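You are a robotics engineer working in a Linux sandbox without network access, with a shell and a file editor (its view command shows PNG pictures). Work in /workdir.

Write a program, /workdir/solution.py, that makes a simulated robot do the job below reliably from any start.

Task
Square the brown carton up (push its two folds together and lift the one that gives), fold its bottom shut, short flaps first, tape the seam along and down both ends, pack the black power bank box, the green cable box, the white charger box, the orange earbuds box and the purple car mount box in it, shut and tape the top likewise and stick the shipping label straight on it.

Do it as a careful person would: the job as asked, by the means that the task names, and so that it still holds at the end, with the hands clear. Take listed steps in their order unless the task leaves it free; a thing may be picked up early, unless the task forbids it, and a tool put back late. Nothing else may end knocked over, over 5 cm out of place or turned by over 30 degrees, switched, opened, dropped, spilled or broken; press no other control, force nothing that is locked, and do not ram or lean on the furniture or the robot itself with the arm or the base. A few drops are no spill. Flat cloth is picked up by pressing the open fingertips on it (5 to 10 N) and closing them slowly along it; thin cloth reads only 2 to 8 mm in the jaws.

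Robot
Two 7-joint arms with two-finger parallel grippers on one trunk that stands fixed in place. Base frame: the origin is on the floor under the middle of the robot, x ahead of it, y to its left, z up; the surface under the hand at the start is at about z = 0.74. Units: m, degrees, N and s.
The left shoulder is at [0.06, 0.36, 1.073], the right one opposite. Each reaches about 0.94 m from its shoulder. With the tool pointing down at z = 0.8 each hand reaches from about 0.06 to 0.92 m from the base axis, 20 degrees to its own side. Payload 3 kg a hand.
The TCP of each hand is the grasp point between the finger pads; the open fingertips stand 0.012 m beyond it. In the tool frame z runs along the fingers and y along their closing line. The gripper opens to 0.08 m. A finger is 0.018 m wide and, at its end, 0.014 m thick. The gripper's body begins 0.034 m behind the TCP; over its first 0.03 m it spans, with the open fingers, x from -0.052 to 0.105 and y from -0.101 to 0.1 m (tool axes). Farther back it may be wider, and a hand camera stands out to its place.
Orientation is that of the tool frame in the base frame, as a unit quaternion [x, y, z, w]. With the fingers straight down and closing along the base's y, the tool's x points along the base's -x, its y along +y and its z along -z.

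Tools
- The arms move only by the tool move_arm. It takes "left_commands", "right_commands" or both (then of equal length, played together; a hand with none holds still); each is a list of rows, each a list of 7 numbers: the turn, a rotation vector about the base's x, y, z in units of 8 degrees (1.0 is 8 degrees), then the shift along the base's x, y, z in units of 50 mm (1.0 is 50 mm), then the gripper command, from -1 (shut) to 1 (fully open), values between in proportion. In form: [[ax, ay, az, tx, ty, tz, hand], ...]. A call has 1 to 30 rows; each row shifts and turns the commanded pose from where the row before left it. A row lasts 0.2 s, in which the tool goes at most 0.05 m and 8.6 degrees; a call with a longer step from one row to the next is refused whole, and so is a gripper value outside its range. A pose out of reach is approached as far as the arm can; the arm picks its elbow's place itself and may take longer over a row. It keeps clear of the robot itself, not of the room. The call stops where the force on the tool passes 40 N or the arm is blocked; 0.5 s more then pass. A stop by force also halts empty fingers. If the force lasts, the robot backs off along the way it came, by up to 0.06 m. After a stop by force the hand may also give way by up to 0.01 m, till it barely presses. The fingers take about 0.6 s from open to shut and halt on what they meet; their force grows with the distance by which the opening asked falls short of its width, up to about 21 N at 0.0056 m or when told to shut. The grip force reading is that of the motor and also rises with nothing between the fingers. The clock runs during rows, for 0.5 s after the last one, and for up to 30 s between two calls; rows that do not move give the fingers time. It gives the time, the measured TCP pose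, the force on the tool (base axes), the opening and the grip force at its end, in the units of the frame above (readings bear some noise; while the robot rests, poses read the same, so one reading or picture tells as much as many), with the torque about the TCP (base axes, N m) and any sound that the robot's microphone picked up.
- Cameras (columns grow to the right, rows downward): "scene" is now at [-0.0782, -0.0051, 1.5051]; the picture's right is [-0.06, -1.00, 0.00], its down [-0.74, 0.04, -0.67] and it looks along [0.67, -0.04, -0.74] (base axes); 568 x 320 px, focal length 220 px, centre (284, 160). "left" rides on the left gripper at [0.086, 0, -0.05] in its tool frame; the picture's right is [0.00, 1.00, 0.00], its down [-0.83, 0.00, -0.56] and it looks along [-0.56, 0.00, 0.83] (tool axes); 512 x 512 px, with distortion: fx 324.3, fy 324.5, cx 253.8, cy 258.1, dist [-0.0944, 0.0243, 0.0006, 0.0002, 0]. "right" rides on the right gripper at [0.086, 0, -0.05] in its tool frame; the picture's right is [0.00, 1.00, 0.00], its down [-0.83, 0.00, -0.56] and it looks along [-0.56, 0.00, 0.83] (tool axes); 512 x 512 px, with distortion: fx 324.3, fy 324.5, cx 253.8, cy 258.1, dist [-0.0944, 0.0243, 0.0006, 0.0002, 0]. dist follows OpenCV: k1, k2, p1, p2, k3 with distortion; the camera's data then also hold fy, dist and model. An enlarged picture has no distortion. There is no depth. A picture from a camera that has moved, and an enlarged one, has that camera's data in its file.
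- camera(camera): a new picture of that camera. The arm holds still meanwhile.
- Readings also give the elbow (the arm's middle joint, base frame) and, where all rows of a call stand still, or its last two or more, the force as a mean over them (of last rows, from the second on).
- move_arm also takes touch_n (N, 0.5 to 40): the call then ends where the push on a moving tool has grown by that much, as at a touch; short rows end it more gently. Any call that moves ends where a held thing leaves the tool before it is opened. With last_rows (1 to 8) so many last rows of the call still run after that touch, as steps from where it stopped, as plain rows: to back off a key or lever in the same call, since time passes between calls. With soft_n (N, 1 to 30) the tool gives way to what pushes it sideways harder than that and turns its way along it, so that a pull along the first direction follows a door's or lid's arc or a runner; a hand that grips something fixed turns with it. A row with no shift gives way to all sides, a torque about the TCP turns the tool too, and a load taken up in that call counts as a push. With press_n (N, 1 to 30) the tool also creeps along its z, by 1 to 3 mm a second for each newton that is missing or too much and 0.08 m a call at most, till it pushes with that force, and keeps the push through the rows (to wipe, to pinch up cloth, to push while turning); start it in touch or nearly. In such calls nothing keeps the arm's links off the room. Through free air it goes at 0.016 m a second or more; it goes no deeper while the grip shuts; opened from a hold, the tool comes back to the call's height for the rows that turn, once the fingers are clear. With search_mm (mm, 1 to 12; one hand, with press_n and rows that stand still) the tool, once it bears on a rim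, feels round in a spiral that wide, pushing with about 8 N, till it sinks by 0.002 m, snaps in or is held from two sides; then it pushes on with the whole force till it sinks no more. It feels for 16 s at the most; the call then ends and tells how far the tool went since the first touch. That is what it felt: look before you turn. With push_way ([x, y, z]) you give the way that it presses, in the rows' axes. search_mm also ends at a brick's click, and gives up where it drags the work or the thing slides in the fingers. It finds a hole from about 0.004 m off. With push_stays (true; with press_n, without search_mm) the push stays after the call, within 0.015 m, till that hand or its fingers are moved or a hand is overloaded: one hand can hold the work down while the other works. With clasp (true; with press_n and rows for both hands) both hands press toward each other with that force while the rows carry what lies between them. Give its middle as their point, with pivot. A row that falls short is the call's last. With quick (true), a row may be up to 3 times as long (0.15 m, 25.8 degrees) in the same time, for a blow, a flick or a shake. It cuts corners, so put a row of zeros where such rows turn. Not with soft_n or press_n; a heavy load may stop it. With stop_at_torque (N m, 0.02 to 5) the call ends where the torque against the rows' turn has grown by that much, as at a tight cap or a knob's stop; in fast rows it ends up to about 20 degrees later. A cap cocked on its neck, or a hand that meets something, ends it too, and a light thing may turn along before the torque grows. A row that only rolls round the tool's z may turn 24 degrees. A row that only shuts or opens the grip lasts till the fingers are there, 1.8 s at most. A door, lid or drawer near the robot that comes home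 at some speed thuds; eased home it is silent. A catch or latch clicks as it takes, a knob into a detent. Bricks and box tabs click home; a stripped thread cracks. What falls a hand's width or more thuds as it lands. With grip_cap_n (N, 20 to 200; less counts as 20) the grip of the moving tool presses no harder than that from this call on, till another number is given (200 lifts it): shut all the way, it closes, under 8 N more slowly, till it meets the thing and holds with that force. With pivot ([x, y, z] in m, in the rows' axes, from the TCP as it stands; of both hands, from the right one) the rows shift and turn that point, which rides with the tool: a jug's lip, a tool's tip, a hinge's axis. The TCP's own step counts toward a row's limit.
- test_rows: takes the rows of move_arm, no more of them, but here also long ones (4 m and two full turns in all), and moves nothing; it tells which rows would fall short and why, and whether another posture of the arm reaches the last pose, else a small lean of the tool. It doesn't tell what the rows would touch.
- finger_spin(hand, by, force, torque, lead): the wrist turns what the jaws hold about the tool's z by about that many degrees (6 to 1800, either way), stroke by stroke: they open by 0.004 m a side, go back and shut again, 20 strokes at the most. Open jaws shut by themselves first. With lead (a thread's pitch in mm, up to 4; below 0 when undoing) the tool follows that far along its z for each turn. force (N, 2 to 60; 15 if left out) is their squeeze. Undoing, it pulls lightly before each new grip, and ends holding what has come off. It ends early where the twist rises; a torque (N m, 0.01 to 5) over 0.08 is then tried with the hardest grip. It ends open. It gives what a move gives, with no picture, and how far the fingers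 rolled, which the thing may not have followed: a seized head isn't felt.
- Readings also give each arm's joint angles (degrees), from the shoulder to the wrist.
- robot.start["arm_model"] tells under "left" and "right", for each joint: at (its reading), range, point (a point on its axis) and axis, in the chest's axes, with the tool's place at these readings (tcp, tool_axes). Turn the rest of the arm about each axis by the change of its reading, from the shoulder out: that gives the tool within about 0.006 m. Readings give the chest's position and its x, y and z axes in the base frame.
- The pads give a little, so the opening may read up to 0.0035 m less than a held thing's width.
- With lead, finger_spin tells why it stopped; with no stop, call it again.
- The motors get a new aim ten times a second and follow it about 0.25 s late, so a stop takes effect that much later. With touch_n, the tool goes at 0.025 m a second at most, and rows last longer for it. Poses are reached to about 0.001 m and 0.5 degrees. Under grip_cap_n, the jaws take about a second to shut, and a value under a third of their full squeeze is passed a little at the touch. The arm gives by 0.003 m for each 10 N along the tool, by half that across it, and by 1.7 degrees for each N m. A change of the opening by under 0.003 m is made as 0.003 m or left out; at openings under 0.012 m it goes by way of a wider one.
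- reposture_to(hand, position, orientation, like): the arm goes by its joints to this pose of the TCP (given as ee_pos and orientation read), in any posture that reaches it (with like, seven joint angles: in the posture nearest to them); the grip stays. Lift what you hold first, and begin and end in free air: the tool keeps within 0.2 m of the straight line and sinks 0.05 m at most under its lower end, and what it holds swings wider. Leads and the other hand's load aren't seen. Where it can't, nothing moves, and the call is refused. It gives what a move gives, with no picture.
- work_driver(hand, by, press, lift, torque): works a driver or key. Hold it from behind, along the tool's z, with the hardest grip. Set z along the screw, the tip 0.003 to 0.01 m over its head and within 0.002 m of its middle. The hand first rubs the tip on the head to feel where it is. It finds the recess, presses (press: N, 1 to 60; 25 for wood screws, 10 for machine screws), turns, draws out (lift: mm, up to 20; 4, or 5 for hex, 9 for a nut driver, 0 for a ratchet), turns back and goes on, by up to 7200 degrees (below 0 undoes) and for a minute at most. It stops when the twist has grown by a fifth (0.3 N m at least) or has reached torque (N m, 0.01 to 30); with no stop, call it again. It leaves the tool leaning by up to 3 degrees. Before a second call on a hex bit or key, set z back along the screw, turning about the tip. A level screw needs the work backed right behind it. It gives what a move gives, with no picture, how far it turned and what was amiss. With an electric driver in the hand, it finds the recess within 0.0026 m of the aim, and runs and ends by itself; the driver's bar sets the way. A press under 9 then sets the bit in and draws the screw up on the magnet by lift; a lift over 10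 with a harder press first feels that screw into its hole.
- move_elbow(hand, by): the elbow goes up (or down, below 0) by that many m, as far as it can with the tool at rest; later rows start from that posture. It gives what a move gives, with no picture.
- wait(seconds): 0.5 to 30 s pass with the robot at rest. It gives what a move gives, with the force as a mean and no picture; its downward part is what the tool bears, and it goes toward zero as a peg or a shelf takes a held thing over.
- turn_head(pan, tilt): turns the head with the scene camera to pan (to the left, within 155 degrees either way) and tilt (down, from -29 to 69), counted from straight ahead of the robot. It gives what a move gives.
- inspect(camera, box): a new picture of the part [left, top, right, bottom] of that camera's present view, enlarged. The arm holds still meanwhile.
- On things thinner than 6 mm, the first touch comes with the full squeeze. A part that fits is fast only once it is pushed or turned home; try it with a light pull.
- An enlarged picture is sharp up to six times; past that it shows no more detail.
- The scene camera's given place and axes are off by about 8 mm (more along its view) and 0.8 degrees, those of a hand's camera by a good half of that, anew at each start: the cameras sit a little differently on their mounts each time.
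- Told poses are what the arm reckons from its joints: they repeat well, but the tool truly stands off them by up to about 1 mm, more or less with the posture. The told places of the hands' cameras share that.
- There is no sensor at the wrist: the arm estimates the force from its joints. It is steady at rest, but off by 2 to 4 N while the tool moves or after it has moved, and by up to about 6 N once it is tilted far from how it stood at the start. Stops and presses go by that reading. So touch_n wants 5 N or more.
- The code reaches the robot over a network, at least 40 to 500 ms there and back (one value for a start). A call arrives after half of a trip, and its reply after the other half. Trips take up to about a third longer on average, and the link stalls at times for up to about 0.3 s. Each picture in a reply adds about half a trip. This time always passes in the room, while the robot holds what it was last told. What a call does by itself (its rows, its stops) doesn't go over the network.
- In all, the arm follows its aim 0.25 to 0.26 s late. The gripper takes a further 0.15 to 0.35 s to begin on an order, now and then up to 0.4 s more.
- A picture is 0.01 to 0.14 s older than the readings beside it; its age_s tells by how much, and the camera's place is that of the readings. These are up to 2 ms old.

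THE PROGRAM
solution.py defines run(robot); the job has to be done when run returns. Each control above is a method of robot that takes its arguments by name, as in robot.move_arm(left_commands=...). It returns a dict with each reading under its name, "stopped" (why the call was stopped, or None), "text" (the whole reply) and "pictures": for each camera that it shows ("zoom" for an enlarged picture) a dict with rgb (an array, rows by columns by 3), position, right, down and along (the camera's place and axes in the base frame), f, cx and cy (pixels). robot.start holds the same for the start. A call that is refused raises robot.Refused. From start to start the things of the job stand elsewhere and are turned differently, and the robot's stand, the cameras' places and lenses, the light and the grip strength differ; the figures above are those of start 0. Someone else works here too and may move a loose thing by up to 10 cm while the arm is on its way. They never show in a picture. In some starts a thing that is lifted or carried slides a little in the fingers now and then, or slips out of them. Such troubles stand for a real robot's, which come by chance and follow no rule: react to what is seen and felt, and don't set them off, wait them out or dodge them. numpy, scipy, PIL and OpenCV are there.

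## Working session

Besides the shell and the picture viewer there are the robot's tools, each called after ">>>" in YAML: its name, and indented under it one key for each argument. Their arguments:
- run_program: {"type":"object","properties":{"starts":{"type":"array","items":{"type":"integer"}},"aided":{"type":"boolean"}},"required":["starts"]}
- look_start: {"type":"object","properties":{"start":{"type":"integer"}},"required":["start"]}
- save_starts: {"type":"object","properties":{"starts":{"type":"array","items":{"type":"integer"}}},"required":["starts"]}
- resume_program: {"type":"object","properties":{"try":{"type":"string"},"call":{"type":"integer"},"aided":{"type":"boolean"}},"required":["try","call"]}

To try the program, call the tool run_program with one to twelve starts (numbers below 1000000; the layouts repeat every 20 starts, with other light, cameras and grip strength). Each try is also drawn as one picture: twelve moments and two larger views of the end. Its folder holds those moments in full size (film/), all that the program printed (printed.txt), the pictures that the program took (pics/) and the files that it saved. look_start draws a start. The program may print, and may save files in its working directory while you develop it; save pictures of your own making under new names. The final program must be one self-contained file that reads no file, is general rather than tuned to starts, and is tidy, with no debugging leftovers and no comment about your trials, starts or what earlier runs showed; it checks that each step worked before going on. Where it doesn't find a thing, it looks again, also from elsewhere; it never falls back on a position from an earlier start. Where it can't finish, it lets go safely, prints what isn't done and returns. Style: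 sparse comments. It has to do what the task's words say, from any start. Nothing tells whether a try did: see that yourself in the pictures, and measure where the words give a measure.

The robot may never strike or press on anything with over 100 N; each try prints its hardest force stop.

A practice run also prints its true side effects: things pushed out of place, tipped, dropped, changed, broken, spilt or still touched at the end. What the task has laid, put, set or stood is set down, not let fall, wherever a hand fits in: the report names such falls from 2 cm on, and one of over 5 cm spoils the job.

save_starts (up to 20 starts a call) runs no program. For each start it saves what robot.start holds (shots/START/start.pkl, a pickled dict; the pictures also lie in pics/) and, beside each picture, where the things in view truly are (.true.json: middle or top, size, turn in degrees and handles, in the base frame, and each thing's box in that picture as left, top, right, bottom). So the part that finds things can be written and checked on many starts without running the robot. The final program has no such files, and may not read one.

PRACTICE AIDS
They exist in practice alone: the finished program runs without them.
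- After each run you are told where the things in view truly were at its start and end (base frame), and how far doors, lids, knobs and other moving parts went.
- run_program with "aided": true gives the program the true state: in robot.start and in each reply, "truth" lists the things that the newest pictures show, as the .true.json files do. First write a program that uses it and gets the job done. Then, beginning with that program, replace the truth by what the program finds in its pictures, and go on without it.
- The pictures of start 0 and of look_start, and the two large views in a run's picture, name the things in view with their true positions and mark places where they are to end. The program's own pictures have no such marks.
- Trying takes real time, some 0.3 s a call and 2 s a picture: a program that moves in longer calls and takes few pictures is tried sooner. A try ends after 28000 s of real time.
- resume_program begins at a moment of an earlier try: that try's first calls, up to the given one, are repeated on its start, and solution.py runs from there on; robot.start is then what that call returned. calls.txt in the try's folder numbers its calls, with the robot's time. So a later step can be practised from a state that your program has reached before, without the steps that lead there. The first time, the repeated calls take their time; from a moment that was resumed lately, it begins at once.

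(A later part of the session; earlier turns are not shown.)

```bash
cd /workdir; wc -l dev/*.py; cat dev/p1_core.py
```

```text
   237 dev/aided.py
    28 dev/base0.py
     9 dev/build.py
   241 dev/core.py
    42 dev/data.py
   463 dev/job.py
   106 dev/job_old.py
    19 dev/mont.py
    22 dev/orth.py
   271 dev/p1_core.py
   617 dev/p2_vision.py
   582 dev/p3_job.py
   199 dev/p4_dev.py
    14 dev/sheet.py
    23 dev/vis0.py
  2873 total
"""Squares up a flat carton, tapes its bottom, packs five boxes, tapes its top and labels it."""
from contextlib import suppress
from functools import lru_cache, partial
from itertools import combinations, product

import cv2
import numpy as np
from scipy.optimize import least_squares
from scipy.spatial.transform import Rotation

HANDS = ('left', 'right')
SIDES = (1, -1)
X, Y, Z = np.eye(3)
inv, norm = np.linalg.inv, np.linalg.norm


class Stuck(Exception):
    """A step did not work."""


def sind(degrees):
    return np.sin(np.radians(degrees))


def cosd(degrees):
    return np.cos(np.radians(degrees))


def unit(v):
    v = np.asarray(v, float)
    return v / norm(v, axis=-1, keepdims=True)


def turn(axis, degrees):
    return Rotation.from_rotvec(unit(axis) * np.radians(degrees)).as_matrix()


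def rotvec(R):
    return Rotation.from_matrix(R).as_rotvec(degrees=True)


def pose(p=(0, 0, 0), R=np.eye(3)):
    T = np.eye(4)
    T[:3, :3], T[:3, 3] = R, p
    return T


def flat(x, y, z, yaw):
    return pose([x, y, z], turn(Z, yaw))


def yaw_of(T):
    return np.degrees(np.arctan2(T[1, 0], T[0, 0]))


def aim(z, x):
    """Tool axes with the fingers along z and the camera's side toward x."""
    z = unit(z)
    x = unit(x - z * np.dot(x, z))
    return np.column_stack([x, np.cross(z, x), z])


def at(T, p):
    return np.asarray(p, float) @ T[:3, :3].T + T[:3, 3]


def shifted(T, d):
    return pose(T[:3, 3] + d, T[:3, :3])


def raised(T, z):
    return shifted(T, max(0, z - T[2, 3]) * Z)


def about(point, axis, degrees):
    R = turn(axis, degrees)
    return pose(point - R @ point, R)


def between(A, B, t):
    R = Rotation.from_rotvec(t * rotvec(B[:3, :3] @ A[:3, :3].T), degrees=True).as_matrix()
    return pose(A[:3, 3] + t * (B[:3, 3] - A[:3, 3]), R @ A[:3, :3])


def apart(A, B):
    """Distance and angle between two poses."""
    return norm(A[:3, 3] - B[:3, 3]), norm(rotvec(A[:3, :3] @ B[:3, :3].T))


def close(A, B, distance, angle):
    return np.less(apart(A, B), (distance, angle)).all()


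DOWN = aim(-Z, -X)
TIP = pose(-0.012 * Z)  # the TCP as seen from the fingertips


class Arm:
    """Kinematics of one arm."""
    REST = np.array([0, 15, 15, 120, 20, 65, -45.])
    WEIGHT = np.array([1, 0.3, 1.5, 0.2, 0.35, 0.5, 0.1])

    def __init__(self, model, chest):
        self.zero, self.range = np.array(model['at']), np.array(model['range'])
        self.points = at(chest, model['point'])
        self.axes = unit(model['axis']) @ chest[:3, :3].T
        self.tool = chest @ pose(model['tcp'], Rotation.from_matrix(np.array(model['tool_axes']).T).as_matrix())

    def chain(self, q):
        T, points, axes = np.eye(4), [], []
        for p, a, d in zip(self.points, self.axes, q - self.zero):
            points.append(at(T, p))
            axes.append(T[:3, :3] @ a)
            T = T @ about(p, a, d)
        return T @ self.tool, np.array(points), np.array(axes)

    def solve(self, goal, seed):
        q = np.array(seed, float)
        for _ in range(60):
            T, points, axes = self.chain(q)
            miss = np.r_[goal[:3, 3] - T[:3, 3], 0.2 * np.radians(rotvec(goal[:3, :3] @ T[:3, :3].T))]
            J = np.vstack([np.cross(axes, T[:3, 3] - points).T, 0.2 * axes.T])
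            free = np.linalg.svd(J)[2][-1]
            step = J.T @ np.linalg.solve(J @ J.T + 2e-4 * np.eye(6), miss)
            step += 0.5 * free * (free @ (self.WEIGHT * np.radians(self.REST - q)))
            q = np.clip(q + np.degrees(step) * min(1, 0.4 / np.abs(step).max()), *(self.range + [3, -3]).T)
            if np.abs(step).max() < 2e-3:
                break
        return q, norm(miss)

    def posture(self, goal):
        tries = [self.solve(goal, [0, 20, 20, 120, bend, 65, roll]) for bend in (10, 70) for roll in (-150, -45, 60)]
        return min(tries, key=lambda t: 1e7 * max(t[1] - 0.002, 0) + self.WEIGHT @ (t[0] - self.REST) ** 2)[0]

    def reaches(self, goal):
        return close(self.chain(self.posture(goal))[0], goal, 0.003, 1)


class Rig:
    """Leads both hands by poses instead of rows."""

    def __init__(self, robot):
        self.robot, self.now = robot, robot.start
        chest = pose(self.now['chest position'], np.array(self.now['chest axes']).T)
        self.arms = {h: Arm(self.now['arm_model'][h], chest) for h in HANDS}
        self.cmd, self.idle, self.heard = {}, {}, ''
        self.opening = {h: 0.08 for h in HANDS}
        self.settle(*HANDS)

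    def call(self, name, **arguments):
        try:
            reply = getattr(self.robot, name)(**arguments)
        except self.robot.Refused as why:
            raise Stuck(f'{name} was refused ({why})')
        if 'left_ee_pos' in reply:
            self.now = reply
        return reply

    def tcp(self, h):
        return pose(self.now[h + '_ee_pos'], Rotation.from_quat(self.now[h + '_orientation']).as_matrix())

    def joints(self, h):
        return np.array(self.now[h + '_joint angles'])

    def gap(self, h):
        return self.now[h + '_finger_gap']

    def holds(self, h, width):
        return self.opening[h] == 0 and abs(self.gap(h) - width) < 0.007

    def load(self, h):
        """The force on a hand, counted from its last rest in free air."""
        return np.array(self.now[h + '_contact_force']) - self.idle[h]

    def settle(self, *hands):
        for h in hands:
            self.cmd[h], self.idle[h] = self.tcp(h), np.array(self.now[h + '_contact_force'])

    def move(self, left=None, right=None, speed=0.22, spin=38, grip=None, rest=0, free=False, **options):
        """Plays a pose or a list of poses for each hand; free says that they end in free air."""
        ways = {h: w if isinstance(w, list) else [w] for h, w in zip(HANDS, (left, right)) if w is not None}
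        self.opening.update(grip or {})
        for h in grip or {}:
            ways.setdefault(h, [self.cmd[h]])
        rows, last = {h: [] for h in ways}, {h: self.cmd[h] for h in ways}
        for i in range(max(map(len, ways.values()))):
            goal = {h: w[min(i, len(w) - 1)] for h, w in ways.items()}
            n = int(np.ceil(max(max(d / speed, a / spin, 0.01) for d, a in (apart(goal[h], last[h]) for h in ways)) / 0.2 - 1e-6))
            for h in ways:
                step = np.r_[rotvec(goal[h][:3, :3] @ last[h][:3, :3].T) / 8, (goal[h] - last[h])[:3, 3] / 0.05]
                rows[h] += [(step / n).tolist()] * n
            last = goal
        rows = {h: [row + [self.opening[h] / 0.04 - 1] for row in rows[h] + [[0.0] * 6] * max(rest, free)] for h in ways}
        self.heard = ''
        for k in range(0, max(map(len, rows.values())), 30):
            reply = self.call('move_arm', **{h + '_commands': rows[h][k:k + 30] for h in ways}, **options)
            self.heard += f"{reply.get('heard') or ''} "
            trouble = reply['stopped'] or next((reply[key] for key in reply if 'out of reach' in key), None)
            if trouble:
                self.cmd.update({h: self.tcp(h) for h in ways})
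                raise Stuck(trouble)
        self.cmd.update(last)
        if free:
            self.settle(*ways)

    def one(self, h, way, **options):
        self.move(**{h: way}, **options)

    def pairs(self, make, *way, **options):
        self.move(*[[make(s, *w) for w in way] for s in SIDES], **options)

    def grip(self, rest=0, **openings):
        self.move(grip=openings, rest=rest)

    def swing(self, h, goal, over):
        """Poses up to a height, across while the wrist turns as its joints would, and down to the goal."""
        arm, a, b = self.arms[h], raised(self.cmd[h], over), raised(goal, over)
        q0, q1 = self.joints(h), arm.posture(goal)
        if apart(a, b)[1] < 30 and abs(q1 - q0)[6] < 60:
            return [a, between(a, b, 0.5), b, goal]
        across = [pose(between(a, b, t)[:3, 3], arm.chain(q0 + t * (q1 - q0))[0][:3, :3]) for t in np.arange(1, 6) / 6]
        return [a, *across, b, goal]

    def go(self, left=None, right=None, over=0, **options):
        self.move(*[None if T is None else self.swing(h, T, over) for h, T in zip(HANDS, (left, right))], free=True, **options)

    def repose(self, h, T, like):
        q = self.arms[h].solve(T, like)[0]
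        self.call('reposture_to', hand=h, position=T[:3, 3].tolist(), like=q.tolist(),
                  orientation=Rotation.from_matrix(T[:3, :3]).as_quat().tolist())
        self.settle(h)

    def straighten(self, h, slack):
        """Brings an arm whose posture has drifted back to the plain one."""
        plain = self.arms[h].posture(self.cmd[h])
        if np.abs(self.joints(h) - plain).max() > slack:
            self.repose(h, self.cmd[h], plain)

    def park(self, *hands):
        """Takes empty hands up and out to their sides."""
        homes = {h: pose([0.42, s * 0.38, 1.13], DOWN) for h, s in zip(HANDS, SIDES) if h in hands}
        try:
            self.go(**homes, over=1.06, speed=0.24)
        except Stuck:
            for h, T in homes.items():
                self.feel(h, raised(self.cmd[h], 1.08), 20)
                self.repose(h, T, self.arms[h].posture(T))
        for h in hands:
            self.straighten(h, 15)

    def withdraw(self, *hands):
        """Backs empty hands off whatever they touch and parks them."""
        for h in hands:
            self.feel(h, self.tcp(h) @ pose(-0.03 * Z), 20)
        self.park(*hands)

    def feel(self, h, T, force):
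        """Goes slowly toward T and stops at a touch; gives how far it stayed short."""
        with suppress(Stuck):
            self.one(h, T, speed=0.06, touch_n=force)
        return apart(self.tcp(h), T)[0]

    def bear(self, h, T, way, force, most=0.009):
        """Goes to T and on along way till the hand presses with about that force."""
        self.one(h, T, speed=0.05, rest=2)
        gone = 0
        while (lack := force + self.load(h) @ way) > 2:
            if gone >= most:
                raise Stuck(f'the {h} hand finds nothing to press on')
            gone += min(lack / 2800, 0.003)
            self.one(h, shifted(T, gone * way), speed=0.03, rest=2)
```

```bash
cd /workdir; sed -n 1,420p dev/p3_job.py
```

```text
from p2_vision import *

SKEW = -10  # the carton's turn while it is folded, packed and taped at its far end
PITCH = 27  # the lean of the hand that packs
# for each box: the hand's roll when it lets go, the height of what it is laid on, and how far under its top it is held
STOWAGE = dict(black=(22, 0, 0.003), green=(-18, 0.012, 0), white=(0, -0.003, 0.003), orange=(22, 0.028, 0.003), purple=(0, 0.03, 0.003))


def persist(step, recover, tries=3):
    for trial in range(tries):
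        try:
            if trial:
                recover()
            return step()
        except Stuck as why:
            if trial == tries - 1:
                raise
            print(f'Trying again: {why}')


class Job(Eyes):
    def __init__(self, robot):
        super().__init__(robot)
        self.taken, self.home, self.mark = {}, None, np.zeros(6)

    def local(self, T, d):
        return shifted(T, self.K[:3, :3] @ d)

    def squeeze(self, across):
        return (self.load('left') - self.load('right')) @ across / 2

    def station(self, z):
        """Where the carton is worked on: clear of the leaflet, and with its far end in reach."""
        return flat(min(self.edge + 0.12, 0.58) - 0.015 * (z < TABLE + 0.12), self.lane, z, SKEW)

    def step_back(self, *expected):
        self.withdraw(*HANDS)
        self.see_carton(*expected)

    def seize(self, h, thing, hold, opening, over):
        """Hovers over a thing, makes sure of its place and shuts the hand on it."""
        tried = pose()
        for trial in range(7):
            grasp = hold(thing.place)
            self.go(**{h: shifted(grasp, 0.078 * Z)}, over=over, grip={h: opening})
            if close(hold(self.find(thing, h)), grasp, 0.03, 15) and close(self.cmd[h], grasp, 0.1, 15):
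                grasp = hold(thing.place)
                self.one(h, shifted(grasp, 0.05 * Z), speed=0.1, rest=1)
                if self.feel(h, grasp, 9 + 2 * trial) < 0.007 and (close(grasp, tried, 0.004, 3) or self.is_still_there(thing, h)):
                    self.move(grip={h: 0}, rest=4, grip_cap_n=200)
                    if self.holds(h, thing.size[0]):
                        return grasp
                    self.grip(**{h: opening}, rest=2)
                self.one(h, shifted(grasp, 0.078 * Z), speed=0.1)
                tried = grasp
        raise Stuck(f'the hand does not get round the {thing.name}')

    def put_back(self, h):
        """Sets what a hand holds down where it was taken."""
        spot = self.taken.pop(h)
        self.feel(h, raised(self.cmd[h], 1.0), 20)
        self.go(**{h: shifted(spot, 0.04 * Z)}, over=1.0)
        self.feel(h, spot, 9)
        self.grip(**{h: self.gap(h) + 0.02}, rest=2)

    def let_go(self):
        for h in list(self.taken):
            with suppress(Stuck):
                self.put_back(h)
        for step in (self.return_gun, partial(self.park, 'right'), partial(self.withdraw, 'left')):
            with suppress(Stuck):
                step()

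    # ---- squaring up

    def centre_blank(self):
        def press(s, C, z):
            return C @ pose([0, -0.075 + s * 0.12, z + 0.0235 - 0.0015 * s], aim(-Z, s * Y))

        goal = flat(self.edge + 0.13, self.bound - 0.148, TABLE, 0)
        self.go(*[press(s, self.blank.place, 0.1) for s in SIDES], over=0.95, grip=dict(left=0.04, right=0.04))
        for trial in range(5):
            C = self.see(self.blank, *HANDS, half=0.22)
            if close(C, goal, 0.005 + 0.002 * trial, 2):
                return
            self.pairs(press, (C, 0.1), (C, 0.012), speed=0.15, free=True)
            self.pairs(press, (C, -0.003), speed=0.04, rest=2)
            self.pairs(press, *[(between(C, goal, t), -0.003) for t in (0.25, 0.5, 0.75, 1)], speed=0.06, rest=1)
            self.pairs(press, (goal, 0.1), free=True)
            self.blank.place = goal
        raise Stuck('the flat carton does not slide to a free place')

    def open_blank(self):
        self.centre_blank()
        C, tight = self.blank.place, -0.001

        def folds(s, opened, rolled, slid=0, out=0, up=0):
            """A finger's side on one of the two folds, while the tube opens and rolls over its right fold."""
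            if s > 0:
                p = [0, 0.218 * cosd(rolled), 0.218 * sind(rolled) + 0.004]
                tilt, deep = max(0, opened - rolled - 37), 0.0095
            else:
                p = [0, -0.149 * cosd(opened - rolled), 0.149 * sind(opened - rolled) + 0.003]
                tilt = np.interp(opened, [10, 30], [-6, 0]) + max(0, rolled - 35)
                deep = np.interp(opened, [14, 45], [0.0115, 0.006])
            p = np.add(p, [-0.01, -0.108 + 0.127 * slid + s * (out + tight * (opened < 65)), up])
            return C @ pose(p, turn(X, -s * tilt) @ aim(-Z, s * Y)) @ pose([0.009, 0, -deep])

        self.pairs(folds, (0, 0, 0, 0.01, 0.07), (0, 0, 0, 0.01, 0.012), speed=0.15, free=True)
        self.pairs(folds, (0, 0, 0, 0.01), (0, 0), speed=0.03, rest=2)
        while (lack := 8.5 - self.squeeze(C[:3, 1])) > 1.2 and tight > -0.006:
            tight -= min(lack / 2700, 0.002)
            self.pairs(folds, (0, 0), speed=0.03, rest=2)
        self.pairs(folds, (8, 8), (14, 11), (22, 13), speed=0.04, rest=2)
        if self.squeeze(C[:3, 1]) < 5:
            raise Stuck('the fingers slid off the folds')
        self.pairs(folds, (30, 15), (38, 17), (45, 19), (53, 22), (60, 24), (70, 27), (80, 30), (90, 34), (98, 38, 0.1),
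                   (106, 43, 0.2), (114, 48, 0.3), (122, 53, 0.4), (130, 57, 0.5), (134, 60, 0.5), speed=0.065, rest=20)
        self.pairs(folds, (125, 63, 0.6), (115, 67, 0.7), (105, 71, 0.85), (96, 74, 1), (88, 76, 1), speed=0.07, rest=1)
        self.move(shifted(self.cmd['left'], 0.05 * Y), shifted(self.cmd['right'], -0.03 * Y), speed=0.04)
        self.move(shifted(self.cmd['left'], [0, 0.04, 0.02]), shifted(self.cmd['right'], [0, -0.01, 0.14]), free=True)
        return self.see_tube(C @ pose([0, -0.061, END]))

    @staticmethod
    def clasp(s, frame, grasp, out):
        """A hand whose fingertips meet a long wall."""
        x, z, roll, pitch = grasp
        return frame @ pose([x, s * (SIDE + out), z], turn(Y, roll) @ turn(X, s * pitch) @ aim(-s * Y, Z)) @ TIP

    def tumble(self, begin, end, grasp, reach, lift):
        """Clasps the carton and turns it a quarter round its short axis, top away from the robot."""
        def way(t):
            T = between(begin, end, t)
            T[2, 3] = TABLE + reach[0] * cosd(90 * t) + reach[1] * sind(90 * t) + lift
            return T @ pose(R=turn(Y, 90 * t))

        self.pairs(self.clasp, (begin, grasp, 0.022), speed=0.1, free=True)
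        self.pairs(self.clasp, (begin, grasp, 0.004), speed=0.05)
        for out in (-0.005, -0.007, -0.009):
            self.pairs(self.clasp, (begin, grasp, out), speed=0.02, rest=2)
            if self.squeeze(begin[:3, 1]) > 6:
                break
        else:
            raise Stuck('the carton is not between the hands')
        final = end @ pose(R=turn(Y, 90))
        self.pairs(self.clasp, *[(way(t), grasp, out) for t in np.linspace(0, 1, 13)], speed=0.1, rest=1)
        self.pairs(self.clasp, (final, grasp, out), speed=0.03, rest=2)
        self.pairs(self.clasp, (final, grasp, 0.035), speed=0.04, free=True)

    def square_up(self):
        tube, grasp = persist(self.open_blank, partial(self.withdraw, *HANDS)), (-0.005, 0.045, -90, 0)
        near = [self.clasp(1, tube, grasp, 0.11), self.clasp(-1, tube, grasp, 0.03)]
        self.move(*[[shifted(T, 0.05 * Z), T] for T in near], grip=dict(left=0.06, right=0.06))
        end = self.station(TABLE + 0.127)
        self.tumble(tube, end, grasp, (END, 0.127), 0.015)
        self.K, self.flaps = end @ pose(0.05 * Z), [0, 0, 0, 0]
        self.see_carton()

    # ---- folding

    def fold_shorts(self):
        def hand(s, x, z):
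            lean = about(np.array([-s * (x - 0.047), 0, z]), Y, -7 if s > 0 else 2)
            return self.K @ lean @ pose([-s * x, 0, z], aim(-Z, s * Y)) @ TIP

        self.go(*[hand(s, 0.142, 0.103) for s in SIDES], over=self.K[2, 3] + 0.143, grip=dict(left=0, right=0))
        self.pairs(hand, (0.142, 0.06), (0.131, 0.06), speed=0.1)
        for gap in (0.03, 0.055, 0.08):
            self.grip(left=gap, right=gap)
        self.pairs(hand, (0.121, 0.044), (0.116, 0.029), (0.116, 0.009), (0.12, 0.001), (0.127, -0.004), (0.127, -0.018),
                   speed=0.06, rest=12)
        self.pairs(hand, (0.127, 0.1))
        self.move(*[self.local(self.cmd[h], [0, s * 0.17, 0.02]) for h, s in zip(HANDS, SIDES)], free=True)
        self.see_carton(*self.flaps[:2], 64, 64)
        if min(self.flaps[2:]) < 45:
            raise Stuck('a short flap stays up')

    def fold_longs(self):
        """Ends with the left hand holding both long flaps down."""
        def tips(z):
            return self.K @ pose([0, 0.04, z], aim(-Z, Y)) @ TIP

        def right(a, lift=0, r=0.0725):
            off = np.interp(a, [35, 50, 60, 70, 80, 90], [0, 0.002, 0.0036, 0.006, 0.007, 0.003])
            tilt = np.interp(a, [0, 35, 50, 60, 70, 80, 90], [12, 34, 38, 42, 45, 48, 50])
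            p = [0.085, r * sind(a) - off * cosd(a) - HINGE, r * cosd(a) + off * sind(a) + lift]
            return self.K @ pose(p, aim([0, sind(tilt), -cosd(tilt)], -Y)) @ TIP

        def left(a, lift=0):
            r = np.interp(a, [50, 90], [0.0725, 0.077])
            return self.K @ pose([-0.07, HINGE - r * sind(a), r * cosd(a) + lift], DOWN) @ TIP

        rest = self.flaps[1] - 1
        self.go(self.local(tips(0.12), 0.13 * Y), self.local(right(rest, 0.05), -0.1 * Y), grip=dict(left=0.08, right=0))
        if rest < 30:
            # the short flaps have to be held level while the first long one passes over their edges
            self.move(tips(0.1), right(rest, 0.03), free=True)
            self.move([tips(0.04), tips(-0.007)], speed=0.08, rest=2)
            self.move(right=[right(a) for a in np.linspace(rest, 35, 9)], speed=0.04, rest=1)
            self.move([tips(0.01), self.local(tips(0.1), [-0.04, 0.003, 0]), self.local(tips(0.1), [-0.06, 0.12, 0.01])])
        else:
            self.move(right=right(rest, 0.03), free=True)
        self.move(right=[right(a) for a in np.linspace(max(rest, 40), 90, 11)] + [right(90, r=0.066)], speed=0.05, rest=1)
        self.go(self.local(left(self.flaps[0], 0.035), 0.1 * Y), grip=dict(left=0))
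        self.move(left(self.flaps[0], 0.035), free=True)
        self.see_carton(self.flaps[0], 90, 90, 90)
        rest = self.flaps[0]
        self.move([left(rest, 0.015)] + [left(a) for a in np.linspace(rest, 84, 13)] + [left(90, 0.002)], speed=0.045, rest=1)
        self.grip(left=0.02, rest=2)
        self.cmd['left'] = self.tcp('left')
        self.bear('left', left(90, 0.001), -Z, 10)
        self.move(right=[self.local(self.cmd['right'], d) for d in ([0, -0.02, 0.03], [0, -0.15, 0.09])], speed=0.15, free=True)
        self.see_carton(90, 90)
        if min(self.flaps[:2]) < 75:
            raise Stuck('a long flap stays up')

    def shut_longs(self):
        persist(self.fold_longs, partial(self.step_back, 55, 55))

    def shut_bottom(self):
        persist(self.fold_shorts, self.step_back)
        self.shut_longs()

    def shut_top(self):
        persist(self.fold_shorts, self.step_back)
        persist(self.unsplay, self.step_back)
        self.shut_longs()

    # ---- taping

    def rolling(self, x, z, lean, twist=0, frame=None, droop=None):
        """The TCP for a roller at x, z, a handle that leans toward +x, and a gun that has twisted so far in the jaws."""
        R = np.column_stack([-Z, X, -Y]) @ turn(Z, -lean)
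        G = (self.K if frame is None else frame) @ pose([x, 0, z], R) @ pose(-ROLLER)
        return G @ about(self.held, Z, -twist) @ self.in_hand(droop)

    def carry(self, goal):
        """Brings the gun to a pose, low over the table."""
        gun = pieces_of([solid for sag in (0, 20) for solid in gun_model(inv(self.in_hand(self.droop + sag)))])
        body = pieces_of([block(pose(), (-0.05, 0.03), (-0.103, 0.103), (-0.11, -0.034))])
        way = [shifted(T, Z * max(0, TABLE + 0.02 - at(T, gun)[..., 2].min(), TABLE + 0.095 - at(T, body)[..., 2].min()))
               for T in self.swing('right', goal, 0)[1:-1]]
        self.move(right=way, free=True, grip_cap_n=200)

    def on_gun(self, G, roll, droop):
        return G @ pose(self.held, turn(X, roll) @ self.in_hand(droop)[:3, :3])

    def lift_gun(self):
        self.held, self.droop = np.array([-0.033, -0.0165, 0.001]), -9
        self.seize('right', self.gun, lambda G: self.on_gun(G, -10, -9), 0.055, 0.86)
        self.home = self.gun.place if self.home is None else self.home
        self.move(right=shifted(self.on_gun(self.gun.place, 0, -9), 0.08 * Z), speed=0.06, rest=1)

    def take_gun(self):
        self.park('right')
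        self.lift_gun()
        spot = flat(np.clip(self.home[0, 3], 0.52, 0.6), self.home[1, 3] - 0.02, TABLE, -45)

        def stand(z, droop):
            return self.rolling(0, 0, -10, frame=spot @ pose(z * Z, turn(X, -22)), droop=droop)

        self.carry(stand(0.06, 0))
        self.see_held_gun()
        for _ in range(3):
            if self.droop < -4:
                break
            # the gun sags in the jaws: stand it on its roller and turn the hand back
            self.move(right=stand(0.032, self.droop), speed=0.1, free=True)
            self.bear('right', stand(0.018, self.droop), -Z, 8)
            pressed = self.cmd['right'] @ inv(stand(0, self.droop))
            self.move(right=pressed @ stand(0, -8), spin=25, rest=2, grip_cap_n=22)
            self.move(right=stand(0.06, -8), speed=0.06, free=True, grip_cap_n=200)
            self.droop = -9
            self.see_held_gun()
        self.carry(self.local(self.rolling(END + 0.026, -0.04, 45), -0.14 * Y))
        self.see_held_gun()

    def return_gun(self):
        if self.home is None or not self.holds('right', 0.022):
            return self.withdraw('right')
        spot = shifted(self.on_gun(self.home, -5, 0), 0.007 * Z)
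        if at(inv(self.K), self.cmd['right'][:3, 3])[1] > -0.1:
            self.feel('right', self.local(self.cmd['right'], 0.015 * turn(Y, self.mark[2]) @ Z), 25)
            self.move(right=raised(self.cmd['right'], self.K[2, 3] + 0.22), grip_cap_n=200)
            self.move(right=self.local(self.cmd['right'], [0.1 * (self.mark[0] < 0), -0.15, 0.03]))
        self.carry(shifted(spot, 0.08 * Z))
        self.move(right=shifted(spot, 0.04 * Z), speed=0.1, rest=1)
        self.feel('right', spot, 15)
        self.gun.place = self.home
        self.grip(right=0.05, rest=3)
        self.move(right=shifted(spot, 0.1 * Z), speed=0.1, free=True)

    def stow_gun(self):
        """Sees to it that the gun lies where it was, also after it has slipped from the hand."""
        for _ in range(5):
            with suppress(Stuck):
                self.return_gun()
                if close(self.find(self.gun, 'right'), self.home, 0.02, 12):
                    return self.park('right')
                self.lift_gun()
        raise Stuck('the tape gun is not back in its place')

    def track(self, *marks, speed=0.035):
        """Leads the roller through marks: x and z on the carton, its normal there, lean, twist and clearance."""
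        way = []
        for mark in marks:
            a, b = self.mark, np.r_[mark, [0] * (6 - len(mark))]
            n = int(max(abs(b - a)[2] / 15, abs(b - a)[3] / 5)) + 1
            for x, z, normal, lean, twist, clear in np.linspace(a, b, n + 1)[1:]:
                way.append(self.rolling(x + (0.01 + clear) * sind(normal), z + (0.01 + clear) * cosd(normal), lean, twist))
            self.mark = b
        self.move(right=way, speed=speed, spin=26, rest=2)
        return self.heard

    def twist(self):
        return max(0, self.gap('right') - self.slack) / 0.00031

    def tape_far_end(self):
        self.mark = np.array([END, -0.058, 90, 45, 0, 0.016])
        start = self.rolling(END + 0.026, -0.058, 45)
        self.move(right=[self.local(start, [0, -0.12, 0.01]), start], speed=0.12, free=True, grip_cap_n=22)
        self.slack = self.gap('right')
        for twist in np.arange(2, 9):
            self.track((END, -0.058, 90, 45, twist))
            if self.twist() > 1:
                break
        for _ in range(3):
            twist += 1.5
            if self.track((END, -0.04, 90, 45, twist)).strip().endswith('rip'):
                break
            self.track((END, -0.058, 90, 45, twist + 1))
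        self.track((END, TOP, 90, 40, twist + 2.5))
        self.track((END, TOP, 90, 35, twist + 2.5, 0.002), (END, TOP, 30, 25, 2, 0.012), (END - 0.007, TOP, 0, 25, 0, 0.014))
        self.settle('right')
        self.see_held_gun()
        twist = self.twist()
        self.track((END - 0.007, TOP, 0, 25, twist, 0.012), (END - 0.007, TOP, 0, 25, twist, -0.002))
        heard = self.track((END - 0.025, TOP, 0, 25, -2, -0.001)) + self.track((0.03, TOP, 0, 22, -3.5))
        self.track((0.03, TOP, 0, 22, -3.5, 0.004), (0.036, TOP, 0, 20, 0, 0.012))
        if 'rip' not in heard:
            raise Stuck('no tape comes off the gun')

    def press_seam(self):
        hold = self.K @ pose([-0.07, 0, 0], DOWN) @ TIP
        self.go(shifted(hold, 0.014 * Z))
        self.move(grip=dict(left=0.06), rest=2, free=True)
        self.bear('left', hold, -Z, 12)

    def slide(self, goal, *hands):
        """Drags the carton by the left hand's press on it."""
        way = [between(self.K, goal, t) @ inv(self.K) for t in (0.33, 0.67, 1)]
        self.move(**{h: [T @ self.cmd[h] for T in way] for h in hands}, speed=0.06, rest=2)
        self.K = goal

    def side_press(self, z):
        return self.K @ pose([0, 0.06, z + 0.005], aim([0, -sind(25), -cosd(25)], Y)) @ TIP

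    def make_room(self):
        """Slides the half-taped carton away from the trunk and moves the left hand off the seam."""
        self.press_seam()
        self.slide(flat(min(0.62, self.edge + 0.275), min(0.07, self.bound - 0.12), self.K[2, 3], 0), *HANDS)
        self.move([shifted(self.cmd['left'], 0.04 * Z), self.local(self.cmd['left'], [0, 0.13, 0.04])])
        self.go(self.local(self.side_press(0.04), [-0.03, 0.07, 0]), grip=dict(left=0.07))
        self.see_carton()
        self.move(self.side_press(0.015), speed=0.12, free=True)
        self.bear('left', self.side_press(0), -Z, 14)
        self.settle('right')
        self.see_held_gun()

    def tape_near_end(self):
        self.track((0.05, TOP, 0, 22, 0, 0.012), (0.05, TOP, 0, 22, -2.5))
        self.track((-0.095, TOP, 0, 25, -4))
        self.track((-END, TOP, 0, 22, -4.3), (-END, TOP, -45, 8, -5.3), (-END, TOP, -90, -8, -6.3))
        heard = self.track((-END, -0.005, -90, -22, -7), (-END, -0.012, -90, -38, -7.7))
        heard += self.track((-END, -0.022, -90, -60, -8.7), (-END, -0.032, -90, -66, -9.7))
        if 'rip' not in heard:
            # the tape has lost the wall at the corner: roll it on again
            self.track((-END, -0.032, -90, -76, -11), (-END, -0.012, -90, -76, -11.5))
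            self.track((-END, -0.032, -90, -72, -12))
        self.track((-END, -0.06, -90, -62, -12))
        for lean in (-52, -47, -43, -39, -35):
            if 'snap' in self.track((-END, -0.06, -90, lean, -12)):
                break
        self.move(right=[self.rolling(-0.15, -0.055, -40, -6), self.rolling(-0.15, 0.04, -35, -6)], speed=0.1, free=True, grip_cap_n=200)
        self.mark[2] = 0

    def seal(self):
        """Tapes the seam that the left hand holds shut; does it over if the tape does not show all along."""
        for _ in range(3):
            if not close(self.K, self.station(self.K[2, 3]), 0.03, 8):
                self.slide(self.station(self.K[2, 3]), 'left')
                self.see_carton()
            self.home = None
            persist(self.take_gun, self.return_gun, 6)
            try:
                self.tape_far_end()
                self.make_room()
                self.tape_near_end()
            except Stuck as why:
                print(f'Taping was cut short: {why}')
            self.stow_gun()
            self.withdraw('left')
            along, ends = self.see_tape()
            if all(along + ends):
                return
            if sum(along) > 2:
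                self.press_seam()
            else:
                self.shut_longs()
        raise Stuck('the tape does not lie all along the seam')

    # ---- packing

    def flip(self):
        begin, grasp = self.K @ pose(-0.05 * Z), (-0.06, 0.008, -20, 0)
        self.go(*[self.clasp(s, begin, grasp, 0.05) for s in SIDES], over=1.0, grip=dict(left=0.06, right=0.06))
        middle, end = flat(self.edge + 0.2, self.lane, TABLE + END, 0), self.station(TABLE + 0.0525)
        self.tumble(begin, middle, grasp, (0.127, END), 0.012)
        self.pairs(self.clasp, *[(middle, (-0.06 * t, 0.06 - 0.01 * t, 70 - 160 * t, 8 * t), 0.035) for t in np.linspace(0, 1, 5)])
        self.tumble(middle, end, (-0.06, 0.05, -90, 8), (END, 0.0525), 0.012)
```

```bash
cd /workdir; sed -n 420,600p dev/p3_job.py
```

```text
        self.tumble(middle, end, (-0.06, 0.05, -90, 8), (END, 0.0525), 0.012)
        self.move(*[self.local(self.cmd[h], [0, s * 0.03, 0.15]) for h, s in zip(HANDS, SIDES)], free=True)
        self.K, self.flaps = end @ pose(0.0505 * Z), [0, 0, 0, 0]
        self.see_carton()
        persist(self.splay, partial(self.step_back, -20, -20))

    def splay(self):
        def hand(s, a, lift=0):
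            r, tilt = 0.062, np.interp(a, [-18, 0, 40], [17, 10, 0])
            p = [0, s * (0.068 + r * sind(a) - 0.002 * cosd(a)), r * cosd(a) + 0.002 * sind(a) + lift]
            return self.K @ pose(p, turn(X, -s * tilt) @ aim(-Z, s * Y)) @ TIP

        self.go(*[hand(s, -18, 0.045) for s in SIDES], over=0.98, grip=dict(left=0.06, right=0.06))
        self.pairs(hand, (-18,), speed=0.1)
        self.pairs(hand, *[(a,) for a in range(-10, 71, 10)], speed=0.05, rest=5)
        self.pairs(hand, (35, 0.01), (30, 0.07), speed=0.1)
        self.park(*HANDS)
        self.see_carton(-34, -34)
        if max(self.flaps[:2]) > -22:
            raise Stuck('a long flap stays in the way')

    def in_carton(self, roll, z):
        return self.K @ pose([0.064 * sind(roll), 0.018, z - 0.095], turn(Y, -roll) @ turn(X, PITCH) @ aim(-Z, Y))

    def fetch(self, box):
        far = 1 if box.place[0, 3] > 0.6 else -1

        def hold(B):
            B = B @ flat(0, 0, -STOWAGE[box.colour][2], 180 * (B[0, 0] < 0))
            ways = [B @ pose(R=turn(Y, -s * PITCH) @ aim(-Z, s * X)) for s in (far, -far)]
            return next(filter(self.arms['left'].reaches, ways), ways[0])

        self.go(raised(hold(box.place), 0.985), over=0.985, grip=dict(left=0.08))
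        self.taken['left'] = grasp = self.seize('left', box, hold, 0.08, 0)
        self.move(shifted(grasp, 0.03 * Z), speed=0.08)
        self.go(self.local(self.in_carton(0, 0.25), 0.2 * Y), over=0.985)
        self.straighten('left', 25)

    def stow(self, box):
        (width, _, height), (roll, level, deep), known = box.size, STOWAGE[box.colour], (self.K, self.flaps)
        self.move(self.in_carton(0, 0.23), free=True)
        with suppress(Stuck):
            self.see_carton(hands=['left'])
        if close(known[0], self.K, 0.007, 3):
            self.K, self.flaps = known  # the box in the hand makes this look the rougher one
        if not self.holds('left', width):
            raise Stuck(f'the {box.name} has left the hand')
        z = level + (height - deep) * cosd(roll) + width / 2 * abs(sind(roll))
        self.move([self.in_carton(0, 0.23), self.in_carton(0, z + 0.045)], speed=0.12)
        self.move([self.in_carton(roll * k, z + 0.045 - 0.025 * k) for k in (0.33, 0.67, 1)], speed=0.05, spin=25, rest=1)
        if self.feel('left', self.in_carton(roll, z), 7) > 0.016:
            raise Stuck(f'something is in the way of the {box.name}')
        self.grip(left=0.08 if roll else width + 0.012, rest=1)
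        self.taken.clear()
        if roll:
            # the hand's body keeps it from the end walls, so opening jaws push the box there
            top, low = level + height, level + 0.03 if level > 0.02 else 0.027
            self.move([self.in_carton(roll * k, top + 0.033) for k in (1, 0.5, 0)], speed=0.06, spin=25)
            self.grip(left=0)
            back = -np.sign(roll) * 10
            self.move([self.in_carton(back, top + 0.025), self.in_carton(back, low), self.in_carton(0, low)], speed=0.05)
            for gap in (0.022, 0.044, 0.066):
                self.grip(left=gap)
        self.move(self.in_carton(0, 0.23), grip=dict(left=0.05) if roll else None, speed=0.15, free=True)

    def pack(self, box):
        for _ in range(5):
            try:
                if not self.holds('left', box.size[0]):
                    self.fetch(box)
                self.stow(box)
            except Stuck as why:
                print(f'Packing was cut short: {why}')
                self.feel('left', raised(self.cmd['left'], 0.985), 30)
                if self.holds('left', box.size[0]):
                    self.go(self.local(self.in_carton(0, 0.25), 0.2 * Y))
                    self.see_carton()
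                    continue
                self.taken.clear()
                self.go(self.in_carton(0, 0.23), over=0.985, grip=dict(left=0.05))
            if self.sees_inside(box, self.see_carton(hands=['left'])):
                return
        raise Stuck(f'the {box.name} is not in the carton')

    def unsplay(self):
        def hand(s, y, z):
            return self.K @ pose([0, s * y, z], aim(-Z, s * Y)) @ TIP

        self.go(*[hand(s, 0.15, 0.1) for s in SIDES], over=0.98, grip=dict(left=0.06, right=0.06))
        self.pairs(hand, (0.15, 0.048), (0.135, 0.048), speed=0.1)
        self.pairs(hand, (0.088, 0.05), (0.079, 0.05), speed=0.04, rest=5)
        self.pairs(hand, (0.12, 0.05), (0.13, 0.12), speed=0.1, free=True)
        self.see_carton(-7, -7)

    # ---- labelling

    @staticmethod
    def pinch(frame, y, z, pitch):
        return frame @ pose([-0.05, y, z], aim([0, cosd(pitch), -sind(pitch)], -X))

    def take_label(self):
        self.move(right=pose([0.45, -0.5, 1.1], DOWN), grip=dict(right=0.04))
        L = self.see(self.label, 'right', half=0.12)
        self.repose('right', self.pinch(L, -0.08, 0.12, 35), [-40, 20, 0, 120, 35, 90, -70])
        self.move(right=self.pinch(L, -0.08, 0.001, 35), free=True)
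        L = self.see(self.label, 'right', half=0.12)
        self.move(right=[self.pinch(L, -0.08, 0.001, 35), self.pinch(L, -0.031, 0.001, 35), self.pinch(L, -0.031, 0.011, 31)],
                  speed=0.04, rest=1)
        self.move(grip=dict(right=0), rest=3, grip_cap_n=22)
        self.taken['right'] = self.cmd['right']
        self.move(right=self.pinch(L, -0.031, 0.06, 25), speed=0.04)
        self.move(right=self.pinch(L, -0.031, 0.14, 6), speed=0.1, rest=1)

    def stick_label(self):
        S = self.K @ pose([0, -0.036, TOP])

        def thumb(x, z):
            return S @ pose([x, 0, z], DOWN) @ TIP

        def offer():
            self.take_label()
            self.move(right=[self.pinch(S, -0.06, 0.11, 6), self.pinch(S, -0.031, 0.05, 6)], free=True)
            self.go(thumb(0.04, 0.11), over=0.98, grip=dict(left=0.04))
            return S @ inv(self.see_held_label(S))

        F = persist(offer, self.let_go)
        self.move(right=[self.pinch(F, -0.031, 0.05, 6), self.pinch(F, -0.031, 0.025, 6)], speed=0.03, rest=1)
        self.move(thumb(0.04, 0.012), speed=0.1)
        self.bear('left', thumb(0.04, 0), -Z, 8)
        down = at(inv(S), self.cmd['left'][:3, 3])[2] - 0.012
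        self.taken.clear()
        self.move(right=self.pinch(F, -0.031, 0.031, 6), grip=dict(right=0.012), speed=0.01, rest=2)
        self.move(right=self.pinch(F, -0.065, 0.031, 6), speed=0.03, rest=1)
        self.move(right=self.pinch(F, -0.17, 0.1, 10))
        for gap, spots in ((0.04, (0.046, 0.023, 0, -0.023, -0.046)), (0.012, (-0.046, -0.015, 0.015, 0.046))):
            self.move(shifted(self.cmd['left'], 0.012 * Z), speed=0.06)
            self.grip(left=gap)
            for x in spots:
                self.move([thumb(x, 0.01), thumb(x, down)], speed=0.05, rest=2)
                self.move(thumb(x, 0.01), speed=0.06)
        self.move(thumb(0.03, 0.16), grip=dict(left=0.08), free=True)
        self.see_stuck_label(S)
        self.park(*HANDS)

    def steps(self):
        return [('finding the things', self.survey), ('squaring the carton up', self.square_up),
                ('folding its bottom shut', self.shut_bottom), ('taping its bottom', self.seal), ('turning it upright', self.flip),
                *[(f'packing the {box.name}', partial(self.pack, box)) for box in self.boxes],
                ('folding its top shut', self.shut_top), ('taping its top', self.seal), ('sticking the label on', self.stick_label)]


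def run(robot):
    job = Job(robot)
    steps = job.steps()
    while steps:
        try:
            steps[0][1]()
        except (Stuck, ValueError, cv2.error) as why:
            job.let_go()
            print(f'Stopped: {why}. Not done: {", ".join(what for what, _ in steps)}.')
            return
        steps.pop(0)
    print('The carton is packed, taped and labelled.')
```

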